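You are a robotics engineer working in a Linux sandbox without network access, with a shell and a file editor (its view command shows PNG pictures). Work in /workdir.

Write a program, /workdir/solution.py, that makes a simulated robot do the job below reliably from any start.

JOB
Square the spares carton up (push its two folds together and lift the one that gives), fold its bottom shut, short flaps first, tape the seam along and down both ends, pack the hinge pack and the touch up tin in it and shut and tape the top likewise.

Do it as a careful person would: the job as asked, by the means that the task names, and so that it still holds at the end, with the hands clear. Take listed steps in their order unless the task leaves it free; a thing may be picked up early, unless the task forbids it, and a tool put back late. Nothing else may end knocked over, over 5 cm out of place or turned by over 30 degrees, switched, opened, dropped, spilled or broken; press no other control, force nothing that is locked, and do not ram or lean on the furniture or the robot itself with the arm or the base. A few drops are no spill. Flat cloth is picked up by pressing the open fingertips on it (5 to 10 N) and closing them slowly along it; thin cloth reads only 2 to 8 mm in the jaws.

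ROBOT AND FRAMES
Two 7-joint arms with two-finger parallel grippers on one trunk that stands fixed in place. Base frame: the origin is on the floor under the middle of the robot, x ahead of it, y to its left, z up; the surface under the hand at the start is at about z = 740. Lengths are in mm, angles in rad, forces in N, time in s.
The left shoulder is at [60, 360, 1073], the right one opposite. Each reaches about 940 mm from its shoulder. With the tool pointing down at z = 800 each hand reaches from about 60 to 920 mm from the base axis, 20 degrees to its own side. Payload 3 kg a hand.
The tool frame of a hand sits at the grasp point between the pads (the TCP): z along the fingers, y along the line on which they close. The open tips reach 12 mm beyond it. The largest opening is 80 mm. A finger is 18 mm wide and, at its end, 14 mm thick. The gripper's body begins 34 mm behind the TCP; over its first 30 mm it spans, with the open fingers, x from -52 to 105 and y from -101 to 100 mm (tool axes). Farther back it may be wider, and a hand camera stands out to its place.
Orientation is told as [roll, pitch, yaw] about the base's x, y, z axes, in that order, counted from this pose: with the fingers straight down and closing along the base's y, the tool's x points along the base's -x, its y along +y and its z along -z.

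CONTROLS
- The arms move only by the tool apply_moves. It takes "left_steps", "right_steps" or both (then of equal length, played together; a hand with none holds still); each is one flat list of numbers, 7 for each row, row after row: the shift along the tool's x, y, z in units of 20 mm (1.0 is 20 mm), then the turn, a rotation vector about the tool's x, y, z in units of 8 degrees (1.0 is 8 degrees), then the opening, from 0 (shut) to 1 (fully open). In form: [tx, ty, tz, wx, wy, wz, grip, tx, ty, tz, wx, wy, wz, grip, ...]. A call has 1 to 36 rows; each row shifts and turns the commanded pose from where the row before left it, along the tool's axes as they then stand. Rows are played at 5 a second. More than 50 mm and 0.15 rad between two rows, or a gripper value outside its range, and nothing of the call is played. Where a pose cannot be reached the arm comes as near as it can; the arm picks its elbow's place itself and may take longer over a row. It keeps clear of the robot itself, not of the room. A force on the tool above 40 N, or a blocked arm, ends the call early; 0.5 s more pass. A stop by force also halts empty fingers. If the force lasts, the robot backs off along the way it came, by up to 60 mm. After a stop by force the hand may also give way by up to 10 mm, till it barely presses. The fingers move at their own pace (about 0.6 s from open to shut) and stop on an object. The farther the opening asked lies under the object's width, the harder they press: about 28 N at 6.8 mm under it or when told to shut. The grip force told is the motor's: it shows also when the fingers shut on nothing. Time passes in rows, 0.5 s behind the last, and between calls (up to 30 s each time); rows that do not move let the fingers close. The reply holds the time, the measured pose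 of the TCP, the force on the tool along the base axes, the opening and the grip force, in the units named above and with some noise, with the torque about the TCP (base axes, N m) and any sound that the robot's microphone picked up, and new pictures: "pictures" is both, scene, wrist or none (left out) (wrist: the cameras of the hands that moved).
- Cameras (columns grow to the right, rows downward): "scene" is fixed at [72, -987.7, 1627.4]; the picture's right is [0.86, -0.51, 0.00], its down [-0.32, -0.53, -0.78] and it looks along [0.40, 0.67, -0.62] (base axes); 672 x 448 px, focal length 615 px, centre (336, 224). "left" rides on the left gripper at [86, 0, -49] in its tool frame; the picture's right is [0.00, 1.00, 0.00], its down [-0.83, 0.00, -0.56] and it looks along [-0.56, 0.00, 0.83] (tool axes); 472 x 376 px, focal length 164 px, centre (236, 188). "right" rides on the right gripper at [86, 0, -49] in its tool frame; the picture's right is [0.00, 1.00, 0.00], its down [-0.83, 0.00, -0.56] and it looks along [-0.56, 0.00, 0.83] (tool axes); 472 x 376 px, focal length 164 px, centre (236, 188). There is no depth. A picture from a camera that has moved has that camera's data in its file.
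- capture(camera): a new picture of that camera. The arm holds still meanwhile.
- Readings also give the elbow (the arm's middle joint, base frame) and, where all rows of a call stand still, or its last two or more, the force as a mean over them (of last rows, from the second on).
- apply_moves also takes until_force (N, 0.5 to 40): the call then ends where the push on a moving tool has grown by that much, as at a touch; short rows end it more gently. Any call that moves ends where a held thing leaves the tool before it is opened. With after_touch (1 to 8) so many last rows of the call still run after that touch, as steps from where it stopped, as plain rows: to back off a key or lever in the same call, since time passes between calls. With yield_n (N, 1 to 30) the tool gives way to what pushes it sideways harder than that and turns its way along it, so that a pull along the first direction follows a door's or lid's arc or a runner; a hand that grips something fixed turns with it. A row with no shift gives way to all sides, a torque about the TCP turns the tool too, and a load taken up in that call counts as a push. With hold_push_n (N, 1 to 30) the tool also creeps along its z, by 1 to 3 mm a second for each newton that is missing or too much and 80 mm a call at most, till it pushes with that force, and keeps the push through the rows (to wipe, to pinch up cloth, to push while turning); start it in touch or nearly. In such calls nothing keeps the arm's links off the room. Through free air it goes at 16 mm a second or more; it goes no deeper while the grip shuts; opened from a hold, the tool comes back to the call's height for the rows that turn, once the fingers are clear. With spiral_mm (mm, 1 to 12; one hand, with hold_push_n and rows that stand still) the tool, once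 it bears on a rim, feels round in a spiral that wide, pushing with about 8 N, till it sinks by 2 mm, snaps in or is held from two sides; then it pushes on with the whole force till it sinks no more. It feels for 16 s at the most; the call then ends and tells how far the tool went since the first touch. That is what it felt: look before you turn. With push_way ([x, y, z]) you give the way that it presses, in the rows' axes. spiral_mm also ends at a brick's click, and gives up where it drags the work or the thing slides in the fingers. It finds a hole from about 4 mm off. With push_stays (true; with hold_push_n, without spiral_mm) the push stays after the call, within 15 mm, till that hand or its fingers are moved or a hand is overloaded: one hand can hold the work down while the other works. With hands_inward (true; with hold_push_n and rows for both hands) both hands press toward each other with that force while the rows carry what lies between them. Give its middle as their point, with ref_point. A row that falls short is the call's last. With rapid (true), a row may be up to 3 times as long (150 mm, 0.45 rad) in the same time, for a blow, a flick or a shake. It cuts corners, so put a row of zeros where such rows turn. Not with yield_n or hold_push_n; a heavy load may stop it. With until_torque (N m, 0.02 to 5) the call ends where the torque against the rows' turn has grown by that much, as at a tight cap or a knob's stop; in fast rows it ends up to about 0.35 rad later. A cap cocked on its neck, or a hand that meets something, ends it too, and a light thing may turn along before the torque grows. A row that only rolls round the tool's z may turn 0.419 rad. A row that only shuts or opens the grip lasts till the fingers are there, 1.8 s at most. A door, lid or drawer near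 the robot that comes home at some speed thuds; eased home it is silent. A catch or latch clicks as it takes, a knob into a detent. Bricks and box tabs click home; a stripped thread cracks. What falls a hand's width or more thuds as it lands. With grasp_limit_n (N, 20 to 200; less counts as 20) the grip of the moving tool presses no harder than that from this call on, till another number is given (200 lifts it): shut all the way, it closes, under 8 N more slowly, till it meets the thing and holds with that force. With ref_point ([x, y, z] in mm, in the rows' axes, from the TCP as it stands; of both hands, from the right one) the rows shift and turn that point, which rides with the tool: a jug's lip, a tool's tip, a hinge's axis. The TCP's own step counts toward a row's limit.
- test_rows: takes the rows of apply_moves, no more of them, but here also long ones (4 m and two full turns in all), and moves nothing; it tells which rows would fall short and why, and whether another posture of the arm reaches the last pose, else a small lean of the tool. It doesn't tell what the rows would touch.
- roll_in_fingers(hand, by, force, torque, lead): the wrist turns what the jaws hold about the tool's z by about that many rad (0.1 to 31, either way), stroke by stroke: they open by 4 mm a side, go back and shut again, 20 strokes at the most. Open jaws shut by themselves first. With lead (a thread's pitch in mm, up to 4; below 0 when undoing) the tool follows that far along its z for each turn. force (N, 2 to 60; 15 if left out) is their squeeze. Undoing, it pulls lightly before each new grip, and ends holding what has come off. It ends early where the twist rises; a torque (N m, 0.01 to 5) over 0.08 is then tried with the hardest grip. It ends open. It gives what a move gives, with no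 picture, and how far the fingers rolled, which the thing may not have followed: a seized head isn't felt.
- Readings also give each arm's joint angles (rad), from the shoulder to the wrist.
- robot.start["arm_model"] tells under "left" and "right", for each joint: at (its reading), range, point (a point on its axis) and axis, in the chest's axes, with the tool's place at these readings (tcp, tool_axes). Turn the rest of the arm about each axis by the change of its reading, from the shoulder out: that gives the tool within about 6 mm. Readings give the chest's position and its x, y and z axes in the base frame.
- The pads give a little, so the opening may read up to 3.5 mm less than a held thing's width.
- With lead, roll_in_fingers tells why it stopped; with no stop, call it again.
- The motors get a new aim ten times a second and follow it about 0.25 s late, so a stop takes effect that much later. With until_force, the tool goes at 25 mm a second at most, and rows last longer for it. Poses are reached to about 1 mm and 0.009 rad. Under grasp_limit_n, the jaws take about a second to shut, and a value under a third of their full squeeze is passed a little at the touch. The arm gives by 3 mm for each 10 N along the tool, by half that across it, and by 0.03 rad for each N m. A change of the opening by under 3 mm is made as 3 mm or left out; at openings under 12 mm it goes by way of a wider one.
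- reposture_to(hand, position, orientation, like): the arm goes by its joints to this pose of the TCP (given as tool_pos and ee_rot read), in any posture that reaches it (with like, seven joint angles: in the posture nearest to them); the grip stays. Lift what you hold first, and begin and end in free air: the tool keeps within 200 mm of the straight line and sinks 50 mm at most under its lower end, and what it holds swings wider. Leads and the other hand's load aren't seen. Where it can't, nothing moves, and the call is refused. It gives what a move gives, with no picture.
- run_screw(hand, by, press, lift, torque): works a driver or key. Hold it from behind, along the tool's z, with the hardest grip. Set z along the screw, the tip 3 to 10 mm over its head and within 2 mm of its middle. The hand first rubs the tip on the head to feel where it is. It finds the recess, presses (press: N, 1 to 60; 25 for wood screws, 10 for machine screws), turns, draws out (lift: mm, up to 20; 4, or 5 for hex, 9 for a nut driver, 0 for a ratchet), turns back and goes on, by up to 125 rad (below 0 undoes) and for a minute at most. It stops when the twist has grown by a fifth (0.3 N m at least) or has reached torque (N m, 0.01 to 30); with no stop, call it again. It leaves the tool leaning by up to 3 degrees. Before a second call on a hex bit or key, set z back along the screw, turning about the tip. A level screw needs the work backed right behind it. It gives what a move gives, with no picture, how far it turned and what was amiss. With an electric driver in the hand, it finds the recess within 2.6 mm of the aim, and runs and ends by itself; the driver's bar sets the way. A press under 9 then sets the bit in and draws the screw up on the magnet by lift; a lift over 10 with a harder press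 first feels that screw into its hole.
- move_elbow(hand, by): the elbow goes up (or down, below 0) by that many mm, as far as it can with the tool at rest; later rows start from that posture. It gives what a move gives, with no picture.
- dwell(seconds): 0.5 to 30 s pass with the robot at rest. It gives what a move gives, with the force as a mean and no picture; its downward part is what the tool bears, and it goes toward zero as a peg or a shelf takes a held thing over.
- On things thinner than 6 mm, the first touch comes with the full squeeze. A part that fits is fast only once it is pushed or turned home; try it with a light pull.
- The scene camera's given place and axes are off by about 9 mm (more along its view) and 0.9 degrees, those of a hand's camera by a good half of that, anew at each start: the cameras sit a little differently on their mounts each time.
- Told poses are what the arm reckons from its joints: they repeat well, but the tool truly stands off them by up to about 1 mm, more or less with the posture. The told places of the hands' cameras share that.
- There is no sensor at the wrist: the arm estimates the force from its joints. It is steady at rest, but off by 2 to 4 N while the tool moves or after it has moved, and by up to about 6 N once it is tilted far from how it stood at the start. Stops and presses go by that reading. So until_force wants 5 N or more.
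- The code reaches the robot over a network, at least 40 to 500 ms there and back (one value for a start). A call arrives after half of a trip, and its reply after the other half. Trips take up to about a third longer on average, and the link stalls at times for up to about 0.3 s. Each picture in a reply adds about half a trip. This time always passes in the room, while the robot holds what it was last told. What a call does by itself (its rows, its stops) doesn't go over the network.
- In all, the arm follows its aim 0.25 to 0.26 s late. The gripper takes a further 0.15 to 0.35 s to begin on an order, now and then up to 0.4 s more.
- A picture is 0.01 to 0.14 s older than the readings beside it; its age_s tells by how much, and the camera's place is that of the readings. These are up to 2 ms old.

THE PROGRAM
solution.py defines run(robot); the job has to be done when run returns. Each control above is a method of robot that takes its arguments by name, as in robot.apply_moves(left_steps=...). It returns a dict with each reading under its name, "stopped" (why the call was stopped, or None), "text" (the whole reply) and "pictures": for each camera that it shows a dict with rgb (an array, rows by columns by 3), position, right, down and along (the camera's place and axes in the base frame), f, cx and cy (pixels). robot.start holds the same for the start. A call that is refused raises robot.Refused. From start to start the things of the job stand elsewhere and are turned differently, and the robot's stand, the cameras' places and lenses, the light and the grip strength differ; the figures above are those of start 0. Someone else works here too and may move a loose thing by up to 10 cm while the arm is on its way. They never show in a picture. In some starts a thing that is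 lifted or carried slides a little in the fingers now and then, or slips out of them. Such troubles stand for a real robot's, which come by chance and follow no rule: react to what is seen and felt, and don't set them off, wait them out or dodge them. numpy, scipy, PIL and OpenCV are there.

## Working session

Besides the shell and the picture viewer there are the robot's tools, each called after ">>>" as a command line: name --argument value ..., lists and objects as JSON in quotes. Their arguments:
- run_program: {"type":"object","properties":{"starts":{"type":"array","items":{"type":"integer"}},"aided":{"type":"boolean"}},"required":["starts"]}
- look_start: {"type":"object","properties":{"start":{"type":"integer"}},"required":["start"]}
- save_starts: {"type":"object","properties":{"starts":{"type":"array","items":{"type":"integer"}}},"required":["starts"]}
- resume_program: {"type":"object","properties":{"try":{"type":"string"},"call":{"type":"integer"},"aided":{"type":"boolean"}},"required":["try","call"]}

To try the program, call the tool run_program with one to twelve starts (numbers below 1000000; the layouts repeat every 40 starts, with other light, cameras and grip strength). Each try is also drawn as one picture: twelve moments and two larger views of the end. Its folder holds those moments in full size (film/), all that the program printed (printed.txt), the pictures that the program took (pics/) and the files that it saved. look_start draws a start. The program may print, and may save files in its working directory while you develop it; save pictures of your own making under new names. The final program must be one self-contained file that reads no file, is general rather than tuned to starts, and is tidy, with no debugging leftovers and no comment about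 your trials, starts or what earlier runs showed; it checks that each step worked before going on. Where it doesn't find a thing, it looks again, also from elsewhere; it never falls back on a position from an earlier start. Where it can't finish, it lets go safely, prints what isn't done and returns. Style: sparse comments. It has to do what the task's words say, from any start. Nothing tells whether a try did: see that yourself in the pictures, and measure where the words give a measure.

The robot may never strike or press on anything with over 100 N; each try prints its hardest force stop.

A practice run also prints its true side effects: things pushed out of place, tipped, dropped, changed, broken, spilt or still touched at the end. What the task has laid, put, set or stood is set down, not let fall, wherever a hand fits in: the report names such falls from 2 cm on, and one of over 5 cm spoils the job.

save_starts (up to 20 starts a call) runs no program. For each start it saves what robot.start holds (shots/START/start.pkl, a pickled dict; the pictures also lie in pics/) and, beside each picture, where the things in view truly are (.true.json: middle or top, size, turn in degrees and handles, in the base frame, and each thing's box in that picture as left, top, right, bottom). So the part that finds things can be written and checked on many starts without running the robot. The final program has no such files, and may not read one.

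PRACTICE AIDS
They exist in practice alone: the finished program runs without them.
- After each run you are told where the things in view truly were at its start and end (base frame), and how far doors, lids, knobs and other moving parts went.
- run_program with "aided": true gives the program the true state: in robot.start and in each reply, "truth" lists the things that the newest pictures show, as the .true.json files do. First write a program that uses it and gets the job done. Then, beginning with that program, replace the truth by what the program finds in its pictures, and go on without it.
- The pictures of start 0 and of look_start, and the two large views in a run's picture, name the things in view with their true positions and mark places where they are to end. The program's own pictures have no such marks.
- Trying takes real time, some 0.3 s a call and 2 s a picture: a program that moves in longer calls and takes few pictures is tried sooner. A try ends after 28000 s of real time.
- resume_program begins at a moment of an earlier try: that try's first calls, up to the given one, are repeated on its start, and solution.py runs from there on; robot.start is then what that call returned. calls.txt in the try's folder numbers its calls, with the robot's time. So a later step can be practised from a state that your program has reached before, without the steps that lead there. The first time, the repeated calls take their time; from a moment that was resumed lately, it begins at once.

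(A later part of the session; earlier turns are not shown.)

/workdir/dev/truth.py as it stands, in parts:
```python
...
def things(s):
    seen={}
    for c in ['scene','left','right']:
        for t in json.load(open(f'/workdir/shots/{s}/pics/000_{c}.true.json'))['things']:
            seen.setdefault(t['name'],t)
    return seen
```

```bash
cd /workdir && cat dev/e14.py
```

```text
def run(robot):
    b=Bot(robot)
    c=A(650,-30,740)
    def RL(t): return rot(X,-t)@rot(Z,-90)@R0
    def RR(t): return rot(X,t)@rot(Z,90)@R0
    e=A(-9,0,12)
    b.go(left=(c+A(0,200,150),RL(0),.3),right=(c+A(0,-190,150),RR(0),.3),pictures='both')
    ok=False
    for tl,hl,tr,hr,d in[(8,3,8,9,d) for d in(11,14,17,20,23,26)]:
        y=b.T()['front wall']['centre'][1]
        pl=A(650,y+105,740+hl)-RL(tl)@e; pr=A(650,y-245,740+hr)-RR(tr)@e
        b.go(left=[(pl+10*Z,RL(tl)),(pl,RL(tl))],right=[(pr+10*Z,RR(tr)),(pr,RR(tr))],step=20)
        print(tl,hl,tr,hr,d)
        b.rel(left=-d*Y,right=d*Y,step=2); b.say('sq')
        b.rel(right=12*Z,step=3); b.say('lift')
        if b.T()['left wall']['now']>4: ok=True;break
        b.rel(right=-12*Z,step=3)
        b.rel(left=d*Y,right=-d*Y,step=6)
    b.rel(right=12*Z+Y,step=3); b.say('lift')
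    b.rel(right=12*Z+Y,step=3); b.say('lift')

    a0=b.pose('left')[0]+b.pose('left')[1]@e; a0[0]=650; a0[2]=743.5
    def W(t,sq):
        tl=np.clip(t-50,8,32)
        a=a0+Z*max(0,18*sin(tl)-2.5)
        cc=a0+A(0,-200-140*cos(t),140*sin(t))
        return (a-sq*Y-RL(tl)@e,RL(tl)),(cc+sq*Y-RR(8)@e,RR(8))
    def arc(ts,sq,**k):
        w=[W(t,sq) for t in ts]
        b.go(left=[x[0] for x in w],right=[x[1] for x in w],step=6,**k); b.say(f'arc{ts[-1]}',['front wall'])
    arc([22,26,30],5);arc([35,40,45],3);arc([50,55,60],2);arc([65,70,75],2,pictures='both');arc([80,85,90],2,pictures='both')
    arc([85,80,75,70],2);arc([65,60],2)
    arc([65,70,75,80,85,90,95,100],2);
    arc([105,110],2)
    arc([105,100,95,90],2)
    b.rel(right=A(0,-15,15),step=3);b.say('rel')
    b.rel(right=A(0,-60,20),left=A(0,30,80),step=10);b.say('rel',['front wall','back wall'])
    T=b.T(); bw=A(*T['back wall']['centre']); fw=A(*T['front wall']['centre'])
    Rg=rot(Y,-90)@RL(0)
    pg=bw+A(-118+16,0,0)
    b.go(left=[(A(600,220,1000),RL(0),.7),(A(500,0,960),RL(0))],right=[(A(600,-300,1000),RR(0)),(A(520,-400,1050),R0)])
    b.go(left=(pg-50*X,Rg),pictures='both'); print(b.q('left'))
    b.go(left=(pg,Rg),step=15); b.grip('left',0,grasp_limit_n=20); b.say('grip',['front wall']); print(b.last['left_gripper_width'],b.last['left_grasp_force'])
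    e0=A(fw[0]+118,bw[1],740)
    def roll(a,dz=0):
        e1=A(e0[0]-(e0[0]-580)*a/90,bw[1],740+dz)
        return e1+rot(Y,a)@(pg-e0),rot(Y,a)@Rg
    for a in(30,60,90):
        b.go(left=[roll(t) for t in range(a-25,a+1,5)],pictures='scene'); b.say(f'roll{a}',['front wall','back wall'])
    b.rel(left=10*Z,step=3); b.say('up',['front wall','back wall'])
    b.rel(left=-10*Z,step=3); b.say('down',['front wall','back wall'])
    b.grip('left',.5,pictures='both'); b.say('rel',['front wall','back wall'])
    b.rel(left=60*Z)
    def ctr():
        T=b.T(); c=(A(*T['front wall']['centre'])+A(*T['back wall']['centre']))/2; c[2]+=44; return c
    c=ctr()
    def two(L,**k):
        Q=rot(Z,180)
        b.go(left=[(c+p,R,g) for p,R,g in L],right=[(c+Q@p,Q@R,g) for p,R,g in L],**k)
    def end(u,v,z,t=77,rho=0,g=1.):
        R=RL(t)@rot(Z,rho); return A(v,u,z)-R@A(9,-40*g-14,12),R,g
    two([end(150,0,120,20),end(135,0,45)],pictures='both'); print(b.q('left'),b.q('right'))
    two([end(101.75-r*sin(a)+2*cos(a),0,r*cos(a)+2*sin(a)) for a,r in((-8,40),(10,37),(30,35),(50,35),(70,35),(90,35))],step=6); b.say('short')
    two([end(67,0,-2)],step=6); b.say('short')
    for rho,g in((20,1),(35,.9),(42,.75),(45,.6),(45,.45),(45,.3),(45,.2)):
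        g0=b.g['left']
        two([end(67,0,-2,77,rho,x) for x in np.linspace(g0,g,4)[1:]],step=1.5 if g<1 else 5); b.say(f'long {rho} {g}')
    b.pic('scene')
    two([end(67,0,-2,77,45,x) for x in np.linspace(.2,.8,10)[1:]],step=1.5); b.say('open')
    two([end(67,0,20,77,45,.8)],step=5); b.say('lift')
    two([end(125,0,25,77,45,.8)],step=8); b.say('out',['front wall','back wall'])
    def lng(u,v,z,rho,g=1.):
        R=RL(77)@rot(Z,rho); return A(v,u,z)-R@A(9,40*g,12),R,g
    two([lng(125,48,75,-25),lng(72,48,75,-25)],step=15)
    for v,z,rho in((46,40,-25),(42,22,-20),(40,4,0)):
        two([lng(72,v,z,rho)],step=5); b.say('crease',['front wall'])
    two([lng(72,40,60,0),lng(72,40,80,0)],step=6); b.say('up',['front wall'])
    two([end(150,-50,120,20)],pictures='both')
    c=ctr()
    def carry(L,t=15,**k):
        def f(c,yaw,u,s):
            Q=rot(Z,yaw+s); return c+Q@(A(0,u,0)-RL(t)@e),Q@RL(t),.9
        b.go(left=[f(*a,0) for a in L],right=[f(*a,180) for a in L],**k)
    c=c-30*Z
    carry([(c+100*Z,0,130),(c,0,125)]); carry([(c,0,99)],step=5); b.say('sq',['front wall'])
    c1=A(600,-30,c[2])
    carry([(c+8*Z,0,99)],step=4); b.say('lift',['front wall'])
    carry([(c1+8*Z,0,99)],step=8); b.say('move',['front wall'])
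    for a1 in(30,60,90):
        carry([(c1+8*Z,a,99) for a in range(a1-27,a1+1,3)],step=15); b.say('turned',['front wall'])
    carry([(c1,90,99)],step=4); carry([(c1,90,112)],step=4); b.say('rel',['front wall','back wall']); print(b.q('left'),b.q('right'))
    c=ctr()+5.75*Z
    b.go(left=(c+A(-130,0,100),rot(Z,90)@RL(15)),right=(c+A(115,0,110),rot(Z,180)@R0))
    Rh=rot(Z,90)@RL(30)
    def hold(z): return c+A(-75,0,z)-Rh@A(9,0,12),Rh,1.
    b.go(left=hold(80),right=(A(620,-250,1050),RR(0)))
    b.go(left=hold(-3),step=6); b.say('hold',['front wall'])
    b.go(right=(A(620,-350,950),R0),pictures='both')
    gx=50
    for k in range(4):
        g=b.T()['blue tape gun']; G=rot(Z,g['yaw']); o=A(*g['handles'][0])
        p=o+G@A(gx,0,-2); R=G@R0
        b.go(right=[(p+80*Z,R,.7),(p,R)],step=20); b.grip('right',0,grasp_limit_n=200)
        b.rel(right=60*Z,step=8); b.rel(right=200*Z,step=25)
        print('gun',b.last['right_gripper_width'],b.last['right_grasp_force'])
        if b.last['right_gripper_width']>15: break
    def gun(x,z,phi):
        G=rot(Y,phi)@rot(X,90)
        return c+A(x,0,z)-G@A(235-gx,-33.5,2),G@R0
    p,R=gun(120,100,45)
    b.go(right=[(p-200*Y,R),gun(135,40,100),gun(130,-50,100)],pictures='both');b.say('far')
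    b.go(left=(*hold(-7)[:2],.6),step=2); b.say('hold')
    b.go(right=gun(109,-50,100),step=3); b.say('touch',['front wall'])
    b.go(right=gun(109,-25,100),step=5); b.say('up')
    b.go(right=gun(109,0,100),step=5); b.say('up')
    b.go(right=[gun(102+7*cos(a),7*sin(a),100) for a in(30,60,90)],step=5); b.say('corner')
    b.go(right=gun(70,7,95),step=5,pictures='scene'); b.say('top')
    b.go(right=gun(30,7,90),step=5,pictures='scene'); b.say('top',['front wall']); b.pic('left')
    b.go(left=hold(60)[:2],step=8); b.say('left off')
    def side(z): return c+A(-20,55,z)-RL(35)@A(9,0,12),RL(35),1.
    b.go(left=[(c+A(-130,160,90),RL(35)),side(40)]); b.go(left=side(-7),step=6,pictures='both'); b.say('side')
    b.go(right=gun(-30,7,70),step=8); b.say('top')
    b.go(right=gun(-102,7,25),step=8,pictures='scene'); b.say('top',['front wall'])
    b.go(right=[gun(-102+7*cos(a),7*sin(a),25) for a in(120,150,180)],step=5); b.say('corner')
    b.go(right=gun(-109,-25,25),step=5); b.say('down')
    b.go(right=gun(-109,-50,25),step=5,pictures='scene'); b.say('down',['front wall'])
    for x in(-120,-140,-170):
        b.go(right=gun(x,-50,25),step=5,pictures='scene'); b.say('away')
    b.pic('left','scene')
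    w=A(*b.T()['left wall']['centre']); c=A(w[0]+101.75,w[1],c[2]); print(c)
    b.go(right=gun(-135,-12,25),step=10)
    for x in range(-128,-112,2):
        r=b.go(right=gun(x,-12,25),step=2); b.say(f'x{x}',['left wall'])
        if 'rip' in r['text'].replace('grip',''): break
    for x in range(-112,-100,1):
        r=b.go(right=gun(x,-12,35),step=2); b.say(f'x{x}',['left wall'])
        if 'heard' in r['text']: break
    x+=1
    for z in range(-18,-60,-8):
        b.go(right=gun(x,z,35),step=3); b.say(f'z{z}')
    for phi in range(39,72,4):
        r=b.go(right=gun(-110,-58,phi),step=5); b.say(f'phi{phi}',['left wall'])
        if 'heard' in r['text'] or b.F('right')[0]<-9: break
    b.go(right=[gun(-140,-55,47),gun(-140,60,47)],step=15); b.rel(left=60*Z,step=10)
    p=o+G@A(gx,0,-2); R=G@R0; p1,R1=b.cmd['right']
    b.go(right=[(p1+A(100,-300,0),R1),(p+150*Z,R),(p+20*Z,R)]); b.go(right=(p,R),step=4); b.grip('right',.7); b.rel(right=150*Z,pictures='both'); b.say('gun',['blue tape gun','front wall','back wall'])
    def side(s,c,hw,rho,t,g):
        H=rot(Y,rho)@np.array([Z,np.cross(-s*Y,Z),-s*Y]).T; R=H@rot(Y,-t); k=9*np.sign(t)
        return c+s*hw*Y+H@A(k,0,0)-R@A(k,0,12),R,g
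    def both(L,**k):
        b.go(left=[side(1,*a) for a in L],right=[side(-1,*a) for a in L],**k)
    c=A(607,-18,859)
    b.go(left=(c+A(0,130,100),RL(30)),right=(c+A(0,-130,100),RR(30)),pictures='both')
    g0=A(607-40,-18,885)
    both([(g0,100,180,0,.8),(g0,80,180,0,.8)]); both([(g0,68,180,0,.8)],step=3)
    both([(g0+10*Z,68,180,0,.8)]+[(A(g0[0]+(676-g0[0])*a/90,-18,750+143.5*sin(a)+145*cos(a)),68,180+a,0,.8) for a in range(5,91,5)],step=12); b.say('rolled',['front wall'])
    g1=A(676,-18,884); both([(g1,68,270,0,.8),(g1,80,270,0,.8)],step=3); both([(g1+20*Z,130,270,0,.8)],pictures='both'); b.say('down',['front wall','left wall']); print(b.q('left'),b.q('right'))
    w=A(*b.T()['left wall']['centre']); pg=w+A(-114+16,0,0); e0=A(w[0]+50,w[1],740)
    b.go(left=[(A(600,170,1020),RL(30),.7),(A(470,0,1000),RL(0))],right=[(A(620,-200,1000),RR(30)),(A(560,-330,1050),RR(0))])
    b.go(left=(pg-50*X,Rg)); print(b.q('left'))
    b.go(left=(pg,Rg),step=15); b.grip('left',0,grasp_limit_n=20)
    def roll(a):
        e1=A(e0[0]-(e0[0]-496.5)*a/90,w[1],740+min(a,90-a,6))
        return e1+rot(Y,a)@(pg-e0),rot(Y,a)@Rg
    b.go(left=[roll(t) for t in range(5,91,5)]); b.say('up',['front wall']); b.grip('left',.5); b.rel(left=60*Z,pictures='both'); b.say('rel',['front wall','back wall'])
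    T=b.T(); c=(A(*T['front wall']['centre'])+A(*T['back wall']['centre']))/2+48*Z; print(c)
    def sp(v,z,t=20): return A(0,v,z)-RL(t)@A(9,0,12),RL(t),.8
    two([sp(100,110),sp(58,100),sp(58,45)],step=20)
    for a1 in(30,60,80,100,120):
        two([sp(71.75+50*sin(a)-2*cos(a),50*cos(a)+2*sin(a),20 if a<70 else 5) for a in range(a1-20,a1+1,10)],step=5); b.say(f'spread{a1}')
        if b.F('left')[2]>14: break
    two([sp(110,90,10)],step=8,pictures='both'); b.say('up',['front wall'])
```

```bash
cd /workdir && cat dev/e15.py; echo -------; cat dev/e18.py; echo ------; cat dev/e20.py; echo ------; cat dev/e21.py
```

```text
def run(robot):
    b=Bot(robot)
    def RL(t): return rot(X,-t)@rot(Z,-90)@R0
    def RR(t): return rot(X,t)@rot(Z,90)@R0
    c=A(600.5,-16,838)
    b.go(left=(A(620,280,960),rot(Z,-110)@R0,1),right=(A(560,-330,1050),RR(0)),pictures='both')
    t=b.T()['hinge pack']; p=A(*t['centre']); R=rot(Z,t['yaw']-90)@R0
    p[2]=778
    b.go(left=[(p+60*Z,R),(p,R)],step=20); b.grip('left',0,grasp_limit_n=20); b.dwell(1); b.say('grip'); print(b.last['left_gripper_width'],b.last['left_grasp_force'])
    b.rel(left=30*Z,step=8); b.dwell(1); b.say('lift',['hinge pack']);print(b.last['left_gripper_width'],b.last['left_grasp_force'])
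    R=rot(Z,-179)@R0
    b.go(left=[(p+150*Z,R),(A(c[0]-42,c[1],930),R)],pictures='both'); b.say('over',['hinge pack']); print(b.q('left'))
    for z in(860,830,818,812,808,805):
        b.go(left=(A(c[0]-42,c[1],z),R),step=10); b.say(f'z{z}')
        if b.F('left')[2]>20: break
    b.say('in',['hinge pack'])
    b.grip('left',.8,pictures='wrist'); b.say('rel',['hinge pack'])
    b.rel(left=130*Z,step=15,pictures='both'); b.say('up',['hinge pack','front wall'])
    b.go(left=[(A(620,200,960),rot(Z,-90)@R0,1),(A(720,280,960),R0,1)],pictures='both')
    t=b.T()['touch up tin']; p=A(*t['centre']); R=R0
    p[2]=794
    b.go(left=[(p+60*Z,R),(p,R)],step=20); b.grip('left',0,grasp_limit_n=20); b.dwell(1); b.say('grip'); print(b.last['left_gripper_width'],b.last['left_grasp_force'])
    b.rel(left=30*Z,step=8); b.dwell(1); b.say('lift',['touch up tin']);print(b.last['left_gripper_width'],b.last['left_grasp_force'])
    b.go(left=[(p+150*Z,R),(A(c[0]+42,c[1],945),R)],pictures='both'); b.say('over',['touch up tin']); print(b.q('left'))
    for z in(860,830,818,812,808,805):
        b.go(left=(A(c[0]+42,c[1],z),R),step=10); b.say(f'z{z}')
        if b.F('left')[2]>20: break
    b.say('in',['touch up tin'])
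    b.grip('left',.85,pictures='wrist'); b.say('rel',['touch up tin'])
    b.rel(left=130*Z,step=15,pictures='both'); b.say('up',['touch up tin','front wall'])
-------
def run(robot):
    b=Bot(robot)
    def RL(t): return rot(X,-t)@rot(Z,-90)@R0
    def RR(t): return rot(X,t)@rot(Z,90)@R0
    c=A(601,-18,838); e=A(-9,0,12)
    def two(L,yaw=0,**k):
        P=rot(Z,yaw); Q=rot(Z,180+yaw)
        b.go(left=[(c+P@p,P@R,g) for p,R,g in L],right=[(c+Q@p,Q@R,g) for p,R,g in L],**k)
    def sp(v,z,t=45,g=.8): return A(0,v,z)-RL(t)@e,RL(t),g
    def at(a,r=52,h=71.75,t=45): return sp(h-r*sin(a)+2*cos(a),r*cos(a)+2*sin(a),t)
    two([sp(150,110,20),sp(155,15),sp(125,15)],step=20)
    two([at(a) for a in np.linspace(-70,17,9)],step=6); b.say('in')
    two([at(-15),sp(110,100,20)],step=8); b.say('out')
    c[2]=834
    def carry(L,t=15,**k):
        def f(z,yaw,u,s):
            Q=rot(Z,yaw+s); return c+Q@(A(0,u,z)-RL(t)@e),Q@RL(t),.9
        b.go(left=[f(*a,0) for a in L],right=[f(*a,180) for a in L],**k)
    def fl(a,z,g): return c+rot(Z,a)@A(101.75,0,z),rot(Z,a)@RL(0),g
    b.go(right=(A(560,-330,1050),RR(0)))
    b.go(left=[fl(0,110,.6),fl(0,54,.6)],step=20); b.grip('left',0,grasp_limit_n=20); b.say('grip',['front wall'])
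    for a1 in(30,60,90):
        b.go(left=[fl(a,57,0) for a in range(a1-27,a1+1,3)],step=15); b.say('turned',['front wall']); print(b.last['left_ft_torque'],b.last['left_gripper_width'])
    b.go(left=fl(90,54,.5)); b.go(left=fl(90,120,.5),pictures='both'); b.say('rel',['front wall','back wall'])
    def ctr():
        T=b.T(); c=(A(*T['front wall']['centre'])+A(*T['back wall']['centre']))/2; c[2]+=44; return c,(T['front wall']['yaw']+45)%90-45
    c,yaw=ctr()
    def end(u,v,z,t=77,rho=0,g=1.):
        R=RL(t)@rot(Z,rho); return A(v,u,z)-R@A(9,-40*g-14,12),R,g
    def flat(u,z,t=85): return A(0,u,z)-RL(t)@A(0,0,12),RL(t),.3
    two([flat(150,117,20),flat(130,55,20),flat(120,52)],yaw)
    def pre(u,z): return A(0,u,z)-RL(77)@A(9,0,12),RL(77),.6
    two([pre(120,42)]+[pre(101.75-r*sin(a)+2*cos(a),r*cos(a)+2*sin(a)) for a,r in((-8,42),(10,42),(30,42),(50,40),(70,38),(90,36))],yaw,step=6); b.say('prefold',['front wall'])
    two([pre(66,20),pre(72,50)],yaw,step=8); b.say('prefold',['front wall'])
    two([end(125,8,55)],yaw,pictures='both'); print(b.q('left'),b.q('right'))
    two([end(77,8,45),end(77,0,30),end(70,0,14),end(67,0,-2)],yaw,step=6); b.say('short',['front wall'])
    for rho,g in((20,1),(35,.9),(42,.75),(45,.6),(45,.45),(45,.3),(45,.2)):
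        g0=b.g['left']
        two([end(67,0,-2,77,rho,x) for x in np.linspace(g0,g,4)[1:]],yaw,step=1.5 if g<1 else 5); b.say(f'long {rho} {g}')
    b.pic('scene')
    two([end(67,0,-2,77,45,x) for x in np.linspace(.2,.8,10)[1:]],yaw,step=1.5); b.say('open')
    two([end(67,0,20,77,45,.8)],yaw,step=5); b.say('lift')
    two([end(125,0,25,77,45,.8)],yaw,step=8); b.say('out',['front wall','back wall'])
    def lng(u,v,z,rho,g=1.):
        R=RL(77)@rot(Z,rho); return A(v,u,z)-R@A(9,40*g,12),R,g
    two([lng(125,48,75,-25),lng(72,48,75,-25)],yaw,step=15)
    for v,z,rho in((46,40,-25),(42,22,-20),(40,4,0)):
        two([lng(72,v,z,rho)],yaw,step=5); b.say('crease',['front wall'])
    two([lng(72,40,60,0),lng(72,40,80,0)],yaw,step=6); b.say('up',['front wall'])
    two([end(150,-50,120,20)],yaw,pictures='both')
------
def run(robot):
    b=Bot(robot)
    def RL(t): return rot(X,-t)@rot(Z,-90)@R0
    c=A(600.5,-16,838); Q=rot(Z,180)
    def two(L,M=None,**k):
        b.go(left=[(c+p,R,g) for p,R,g in L],right=[(c+Q@p,Q@R,g) for p,R,g in M or L],**k)
    def sp(v,z,t=20,s=-9): return A(0,v,z)-RL(t)@A(s,0,12),RL(t),.8
    def at(a,r=50): return sp(71.75-r*sin(a)+2*cos(a),r*cos(a)+2*sin(a),65,-9 if a<25 else 9)
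    two([sp(70,100),sp(125,100,5),sp(125,52,5)],step=20)
    two([sp(90,50,5),sp(70,48,10),sp(58,48,20)],step=6); b.say('in',['front wall'])
    two([sp(90,50,20)],step=6); b.say('   rel')
    two([at(-18)])
    for a1 in(48,58,68,78,88):
        two([at(a) for a in np.linspace(-15,a1,6)],step=8); b.say(f'in{a1}')
        two([at(a) for a in np.linspace(a1,-15,6)],step=8); b.say(f'   rel')
    two([sp(130,110,20)],pictures='both'); b.say('up',['front wall'])
------
def run(robot):
    b=Bot(robot)
    def RL(t): return rot(X,-t)@rot(Z,-90)@R0
    def RR(t): return rot(X,t)@rot(Z,90)@R0
    def rep(tag):
        l,w=(A(*b.T()[k]['centre']) for k in('left wall','back wall')); print(tag,l+(w-l)*100/170,np.degrees(np.arctan2(*(w-l)[1::-1])).round(1),b.pose('left')[0],b.F('left'),b.F('right'),b.last['left_ft_torque'],b.T()['left wall']['now'])
    c=A(650,-30,765)
    b.go(left=(A(620,150,950),RL(0),1),right=(A(560,-330,1050),RR(0)),pictures='both'); b.go(left=(c+150*Z,RL(0),1)); rep('start')
    b.go(left=(c+10*Z,RL(0)),step=20)
    for z in(3,0,-2,-4): b.go(left=(c+z*Z,RL(0)),step=3); rep(f'z{z}')
    c=c+A(-10,30,-4)
    b.go(left=(c,RL(0)),step=6); rep('moved')
    for a in(30,60,0):
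        b.go(left=(c,rot(Z,a)@RL(0)),turn=.06); rep(f'turn{a}')
    b.go(left=(c-3*Z,RL(0)),step=3)
    for a in(-30,0):
        b.go(left=(c-3*Z,rot(Z,a)@RL(0)),turn=.06); rep(f'turn{a}')
    b.go(left=(c+40*Z,RL(0)))
    def two(L,**k): b.go(left=[(c+rot(Z,a)@A(0,95,z),rot(Z,a)@RL(0),.6) for a,z in L],right=[(c+rot(Z,a)@A(0,-95,z),rot(Z,a)@RR(0),.6) for a,z in L],**k)
    two([(0,60),(-30,40)]); two([(-30,0)],step=5); rep('two')
    two([(a,0) for a in range(-27,31,3)]); rep('turn60')
    two([(a,0) for a in range(33,61,3)]); rep('turn90')
    two([(60,60)])
```

```bash
cd /workdir && cat dev/data.py dev/log.py dev/vis.py dev/mont.py dev/s1.py dev/kin.py dev/o.sh dev/last.sh; ls runs | tr '\n' ' '; ls shots | tr '\n' ' '
```

```text
import sys; sys.path.insert(0,'/workdir/dev')
from log import *; from lib0 import *; from vis import save,proj,rect
def truth(L):
    T={}
    for n,r,kw in L:
        if isinstance(r,dict):
            for t in r.get('truth',[]): T[t['name']]=t
    return T
def poses(T):
    o={}
    t=T['spares carton inside']; o['flat']=np.r_[(A(*t['top'])+rot(Z,t['yaw'])@A(70,42,0))[:2],t['yaw']]
    for k,n in(('pack','hinge pack'),('tin','touch up tin')): o[k]=np.r_[T[n]['centre'][:2],T[n]['yaw']]
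    t=T['blue tape gun']; o['gun']=np.r_[t['handles'][0][:2],t['yaw']]
    return o
def views(L): return [(h,r) for n,r,kw in L if isinstance(r,dict) for h in('left','right') if h in r.get('pictures',{})]
import pickle,glob,sys
def dirs(n): return sorted(glob.glob(f'/workdir/runs/{int(n):03d}_*'))
def load(d):
    if not isinstance(d,str): d=dirs(d)[0]
    L=[]
    with open(d+'/log.pkl','rb') as f:
        while True:
            try: L.append(pickle.load(f))
            except EOFError: break
    return L
import json,numpy as np,cv2
from PIL import Image
def load(f):
    c=json.load(open(f[:-4]+'.json')); c['rgb']=np.array(Image.open(f).convert('RGB')); return c
def proj(c,P):
    d=P-np.array(c['position']); z=d@np.array(c['along'])
    return c['cx']+c['f']*(d@np.array(c['right']))/z, c['cy']+c['f']*(d@np.array(c['down']))/z,z
def rect(c,o,a,b,ra,rb,sc=4,grid=20):
    o,a,b=map(lambda v:np.array(v,float),(o,a,b))
    A,B=np.meshgrid(np.arange(ra[0],ra[1],1/sc),np.arange(rb[0],rb[1],1/sc))
    u,v,z=proj(c,o+A[...,None]*a+B[...,None]*b)
    im=cv2.remap(c['rgb'],(u-.5).astype('f4'),(v-.5).astype('f4'),cv2.INTER_CUBIC)
    ov=im.copy()
    for t in range(int(np.ceil(ra[0]/grid))*grid,ra[1],grid):
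        x=int((t-ra[0])*sc);cv2.line(ov,(x,0),(x,9999),(0,255,255));cv2.putText(im,str(t),(x,12),0,.4,(255,255,0));cv2.putText(ov,str(t),(x,12),0,.4,(255,255,0))
    for t in range(int(np.ceil(rb[0]/grid))*grid,rb[1],grid):
        y=int((t-rb[0])*sc);cv2.line(ov,(0,y),(9999,y),(0,255,255));cv2.putText(im,str(t),(0,y),0,.4,(255,255,0));cv2.putText(ov,str(t),(0,y),0,.4,(255,255,0))
    return cv2.addWeighted(im,.75,ov,.25,0)
def save(ims,cols,f='/workdir/v/a.png'):
    h=max(i.shape[0] for i in ims);w=max(i.shape[1] for i in ims)
    W=np.zeros((h*((len(ims)+cols-1)//cols),w*cols,3),np.uint8)
    for k,i in enumerate(ims): W[k//cols*h:k//cols*h+i.shape[0],k%cols*w:k%cols*w+i.shape[1]]=i if i.ndim==3 else i[...,None]
    Image.fromarray(W).save(f)
import sys,glob
from PIL import Image,ImageDraw
# usage: mont.py out cols scale [-r] files...
out,cols,sc=sys.argv[1],int(sys.argv[2]),float(sys.argv[3]); fs=sys.argv[4:]
rot='-r' in fs; fs=[f for f in fs if f!='-r']
ims=[]
for f in fs:
    im=Image.open(f).convert('RGB')
    if rot and 'scene' not in f and 'film' not in f: im=im.rotate(180)
    im=im.resize((int(im.width*sc),int(im.height*sc)),Image.LANCZOS)
    ImageDraw.Draw(im).text((3,3),f[-34:],fill=(255,255,0)); ims.append(im)
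w=max(i.width for i in ims);h=max(i.height for i in ims)
W=Image.new('RGB',(w*cols,h*((len(ims)+cols-1)//cols)))
for k,i in enumerate(ims): W.paste(i,(w*(k%cols),h*(k//cols)))
W.save(out)
def run(robot):
    b=Bot(robot)
    for x,y,z,a in((560,420,1080,0),(520,180,1050,0),(600,130,1080,90),(700,200,1020,160),(650,380,1060,90)):
        b.go(left=[(A(x,y,z),rot(Z,-a)@R0,1)]*2,right=[(A(x,-y,z),rot(Z,a)@R0,1)]*2,pictures='wrist'); print(b.q('left'),b.q('right'))
import numpy as np,pickle
from scipy.spatial.transform import Rotation as Rot
M=pickle.load(open('/workdir/shots/0/start.pkl','rb'))['arm_model']
CH=np.array([0,0,1073.])
def rv(a,t):
    K=np.array([[0,-a[2],a[1]],[a[2],0,-a[0]],[-a[1],a[0],0]]); return np.eye(3)+np.sin(t)*K+(1-np.cos(t))*K@K
class Arm:
    def __init__(s,h):
        m=M[h]; s.h=h; s.at=np.array(m['at']); s.lim=np.array(m['range']); s.pt=np.array(m['point'])+CH
        s.ax=np.array(m['axis']); s.ax/=np.linalg.norm(s.ax,axis=1)[:,None]; s.tcp=np.array(m['tcp'])+CH; s.R=np.array(m['tool_axes']).T
    def fk(s,q):
        R=np.eye(3);t=np.zeros(3);P=[];Ax=[]
        for i in range(7):
            P.append(R@s.pt[i]+t);Ax.append(R@s.ax[i])
            r=rv(s.ax[i],q[i]-s.at[i]); t=t+R@(s.pt[i]-r@s.pt[i]); R=R@r
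        return R@s.tcp+t,R@s.R,np.array(P),np.array(Ax)
    def ik(s,p,R,q,it=30,bias=0.):
        q=np.array(q,float)
        for k in range(it):
            p1,R1,P,Ax=s.fk(q)
            e=np.r_[(p-p1)/300,Rot.from_matrix(R@R1.T).as_rotvec()]
            if np.abs(e).max()<1e-4 and k>0: break
            J=np.vstack([np.cross(Ax,p1-P).T/300,Ax.T]); free=np.ones(7,bool)
            for _ in range(3):
                Jf=J*free; Ji=Jf.T@np.linalg.inv(Jf@Jf.T+1e-3*np.eye(6)); dq=Ji@e
                dq*=min(1,.3/np.abs(dq).max()) if np.abs(dq).max()>0 else 1
                bad=((q+dq<s.lim[:,0])|(q+dq>s.lim[:,1]))&free
                if not bad.any(): break
                q=np.where(bad,np.clip(q+dq,*s.lim.T),q); free&=~bad
            q=np.clip(q+dq,*s.lim.T)
        return q,np.abs(e).max()
    def margin(s,q): return np.minimum(q-s.lim[:,0],s.lim[:,1]-q)
d=$(sh /workdir/dev/last.sh $1); echo $d
if grep -q 'REPLAY DONE' $d/out.txt; then sed '1,/REPLAY DONE/d' $d/out.txt; else cat $d/out.txt; fi | sed -E 's/ [a-z]+f=-?0(\.[0-9])?\b//g; s/ (bw|rw)=[0-9.]+//g'
ls -d /workdir/runs/* | sort -V | tail -${1:-1} | head -1
003_start29 004_start33 005_start36 006_start36 007_start36 008_start36 009_start36 010_start36 011_start36 012_start36 013_start36 014_start36 015_start36 016_start36 017_start36 018_start36 019_start36 020_start36 021_start36 022_start36 023_start36 024_start36 025_start36 026_start36 027_start36 028_start36 029_start36 030_start36 031_start36 032_start36 033_start36 034_start36 035_start36 036_start36 037_start36 038_start36 039_start35 039_start40 039_start43 039_start47 039_start56 039_start58 039_start61 039_start71 039_start72 039_start73 039_start74 039_start78 0 1 10 11 12 13 14 15 16 17 18 19 2 20 21 22 23 24 25 26 27 28 29 3 30 31 32 33 34 35 36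 37 38 39 4 5 6 7 8 9 
```

View /workdir/start0/pics/000_scene.png

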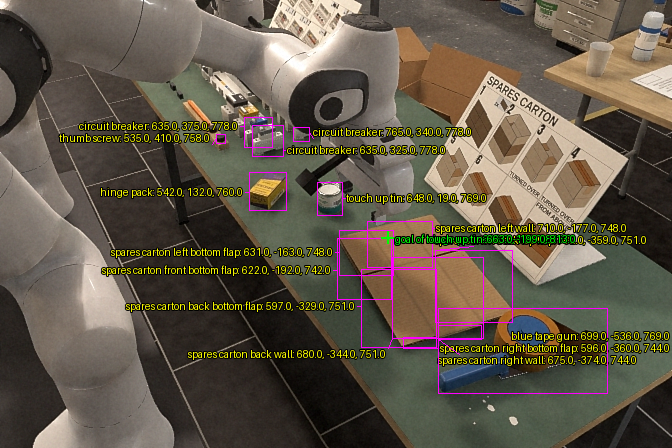

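```bash
cd /workdir && ls runs/039_start40 runs/039_start40/pics && python3 dev/mont.py v/a.png 4 1 -r $(ls runs/039_start40/pics/*.png | grep -v scene) && cat dev/plot.py && cat dev/truth.py
```

```text
runs/039_start40:
calls.txt
film
film.png
log.pkl
out.txt
pics
printed.txt
solution.py

runs/039_start40/pics:
000_left.json
000_left.png
000_right.json
000_right.png
000_scene.json
000_scene.png
001_left.json
001_left.png
001_right.json
001_right.png
002_left.json
002_left.png
002_right.json
002_right.png
003_left.json
003_left.png
003_right.json
003_right.png
005_left.json
005_left.png
005_right.json
005_right.png
006_left.json
006_left.png
006_right.json
006_right.png
import sys; sys.path.insert(0,'dev')
from truth import *; from lib0 import *; import cv2
from vis import save
ims=[];sc=.2
for s in range(40):
    T=things(s); im=np.full((150,300,3),255,np.uint8)
    def P(p): return (int(round((780-p[1])*sc)),int(round((1130-p[0])*sc)))
    def box(c,sz,yaw,col):
        R=rot(Z,yaw); cv2.polylines(im,[np.array([P(A(*c)+R@A(a*sz[0]/2,b*sz[1]/2,0)) for a,b in((1,1),(1,-1),(-1,-1),(-1,1))])],True,col,1,cv2.LINE_AA)
    for n,t in T.items():
        if n=='spares carton':
            R=rot(Z,t['yaw']); c=A(*t['centre'])+R@A(70,0,0); box(c,(340,236),t['yaw'],(160,100,0)); cv2.circle(im,P(c+R@A(-150,-98,0)),2,(255,0,0),-1)
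        elif 'size' in t and 'centre' in t: box(t['centre'],t['size'],t['yaw'],{'blue tape gun':(0,0,255),'hinge pack':(200,0,200),'touch up tin':(0,160,160)}.get(n,(120,120,120)))
    cv2.drawMarker(im,P((600,0)),(0,0,0),0,6); cv2.putText(im,str(s),(2,12),0,.45,(0,0,0)); im[-1]=im[:,-1]=0
    ims.append(im)
save(ims,5)
import json,numpy as np
def things(s):
    seen={}
    for c in ['scene','left','right']:
        for t in json.load(open(f'/workdir/shots/{s}/pics/000_{c}.true.json'))['things']:
            seen.setdefault(t['name'],t)
    return seen
```

View /workdir/v/a.png

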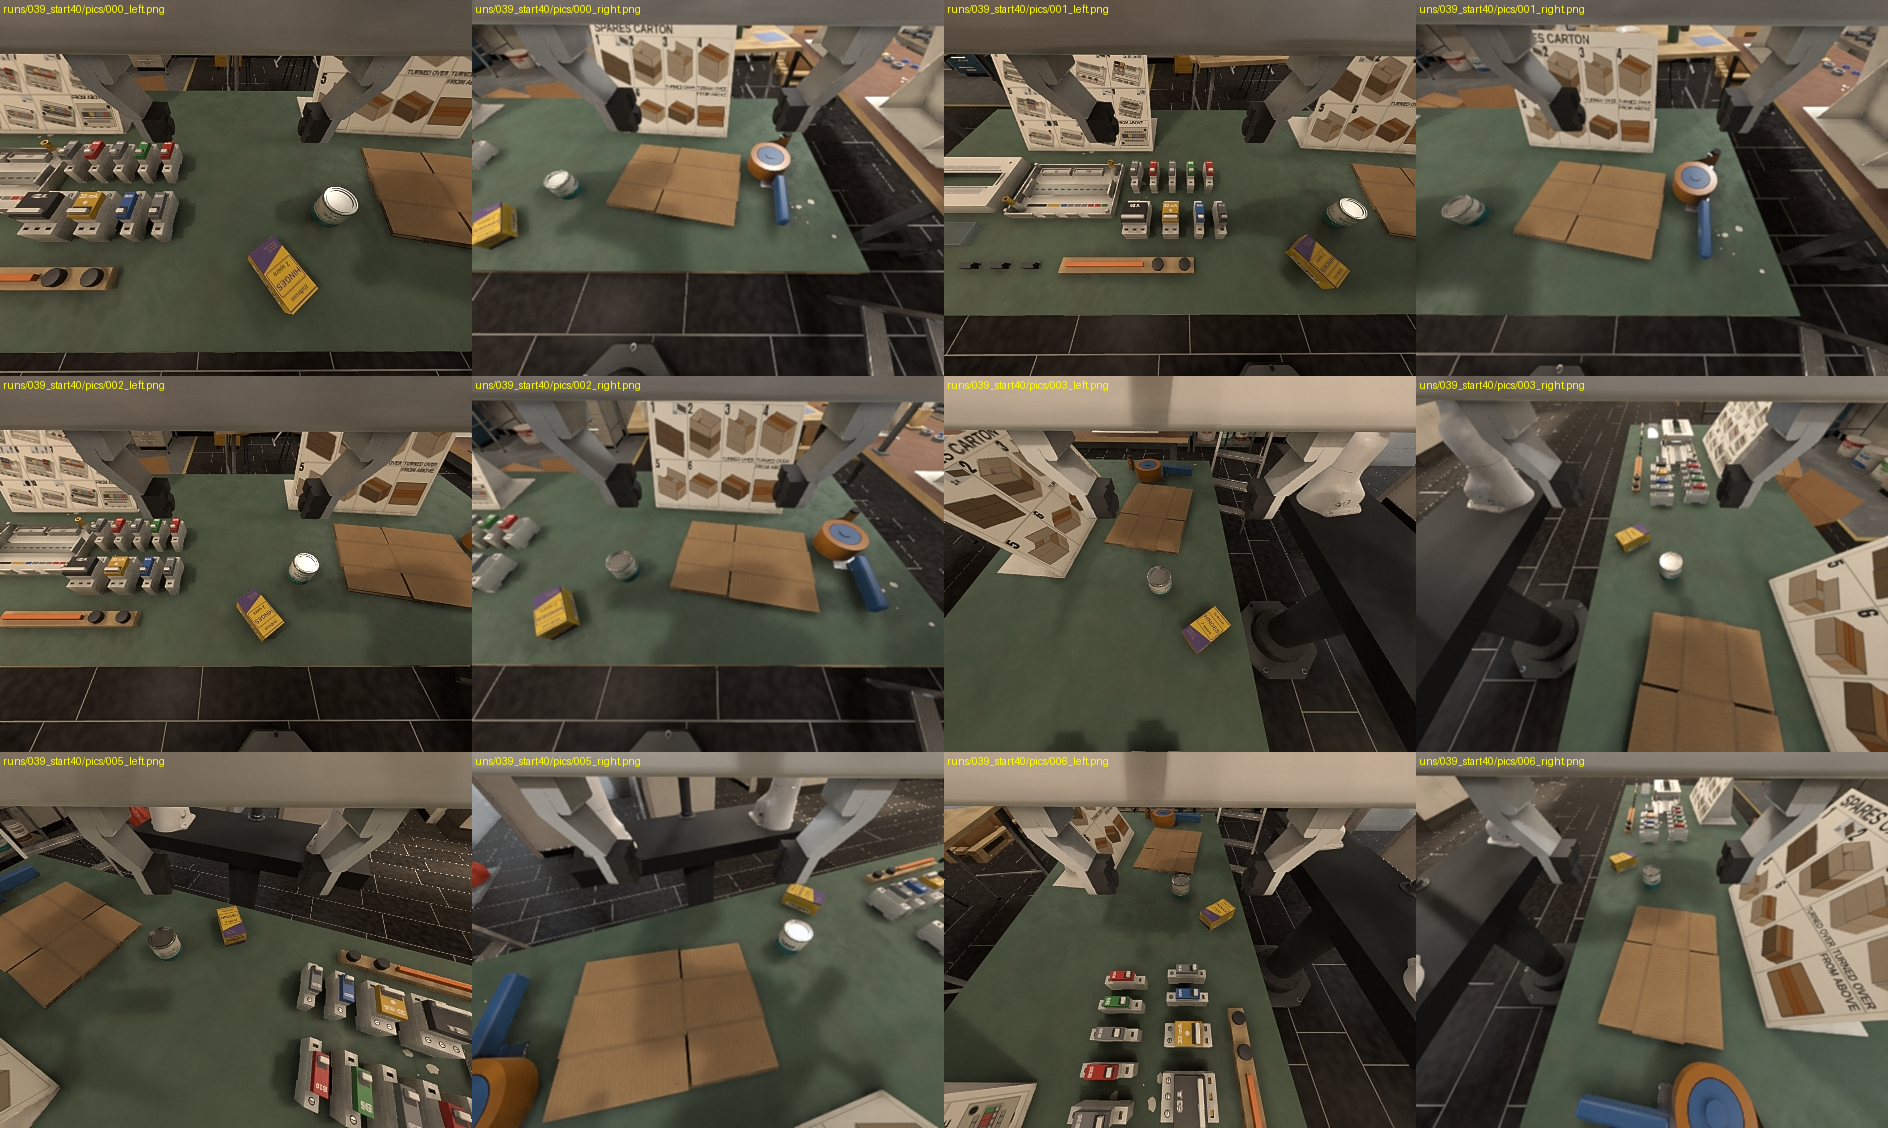

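```bash
cd /workdir && python3 dev/plot.py && python3 - <<'E'
import sys; sys.path.insert(0,'dev')
from truth import *
T=things(0)
for n,t in T.items():
    print(n,{k:v for k,v in t.items() if k not in('name','box')})
E
```

```text
hinge pack {'centre': [542.0, 132.0, 760.0], 'size': [50.0, 90.0, 40.0], 'yaw': 125.0, 'tilt': 0, 'foot_top_z': [740.0, 780.0]}
spares carton inside {'top': [663.0, -199.0, 813.0], 'size': [188.0, 128.0], 'yaw': -100.0}
touch up tin {'centre': [648.0, 19.0, 769.0], 'size': [56.0, 56.0, 58.0], 'yaw': -95.0, 'tilt': 0, 'foot_top_z': [740.0, 798.0]}
spares carton back bottom flap {'centre': [597.0, -329.0, 751.0], 'handles': [[565.0, -356.0, 751.0]], 'moves': 'turns', 'axis': [-0.18, -0.98, 0.0], 'pivot': [632.0, -336.0, 751.0], 'now': 0.0, 'shut_open': [90.0, 0.0]}
spares carton right bottom flap {'centre': [596.0, -360.0, 744.0], 'handles': [[573.0, -333.0, 743.0]], 'moves': 'turns', 'axis': [0.18, 0.98, -0.03], 'pivot': [631.0, -366.0, 744.0], 'now': -0.0, 'shut_open': [90.0, 0.0]}
spares carton back wall {'centre': [680.0, -344.0, 751.0], 'moves': 'turns', 'axis': [-0.98, 0.18, 0.0], 'pivot': [662.0, -442.0, 749.0], 'now': 178.0, 'shut_open': [90.0, 0.0]}
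spares carton right wall {'centre': [675.0, -374.0, 744.0], 'moves': 'turns', 'axis': [-0.98, 0.18, 0.0], 'pivot': [687.0, -305.0, 743.0], 'now': 2.0, 'shut_open': [90.0, 0.0]}
spares carton front bottom flap {'centre': [622.0, -192.0, 742.0], 'handles': [[601.0, -155.0, 742.0]], 'moves': 'turns', 'axis': [0.18, 0.98, 0.0], 'pivot': [657.0, -198.0, 742.0], 'now': 0.0, 'shut_open': [90.0, 0.0]}
circuit breaker {'centre': [635.0, 325.0, 778.0], 'size': [18.0, 82.0, 75.0], 'yaw': -90.0, 'tilt': 0, 'foot_top_z': [740.0, 815.0]}
spares carton left bottom flap {'centre': [631.0, -163.0, 748.0], 'handles': [[600.0, -180.0, 749.0]], 'moves': 'turns', 'axis': [-0.18, -0.98, 0.03], 'pivot': [666.0, -169.0, 748.0], 'now': 0.0, 'shut_open': [90.0, 0.0]}
spares carton back top flap {'centre': [762.0, -359.0, 751.0], 'handles': [[789.0, -363.0, 751.0]], 'moves': 'turns', 'axis': [0.18, 0.98, 0.0], 'pivot': [727.0, -352.0, 751.0], 'now': 0.0, 'shut_open': [90.0, 0.0]}
spares carton left wall {'centre': [710.0, -177.0, 748.0], 'moves': 'turns', 'axis': [-0.98, 0.18, 0.0], 'pivot': [697.0, -246.0, 749.0], 'now': 2.0, 'shut_open': [90.0, 0.0]}
thumb screw {'centre': [535.0, 410.0, 758.0], 'size': [24.0, 24.0, 28.0], 'yaw': -90.0, 'tilt': 0, 'foot_top_z': [744.0, 772.0]}
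blue tape gun {'centre': [699.0, -536.0, 769.0], 'size': [307.0, 125.0, 58.0], 'yaw': -9.0, 'tilt': 0, 'foot_top_z': [740.0, 798.0], 'handles': [[604.0, -539.0, 769.0]]}
```

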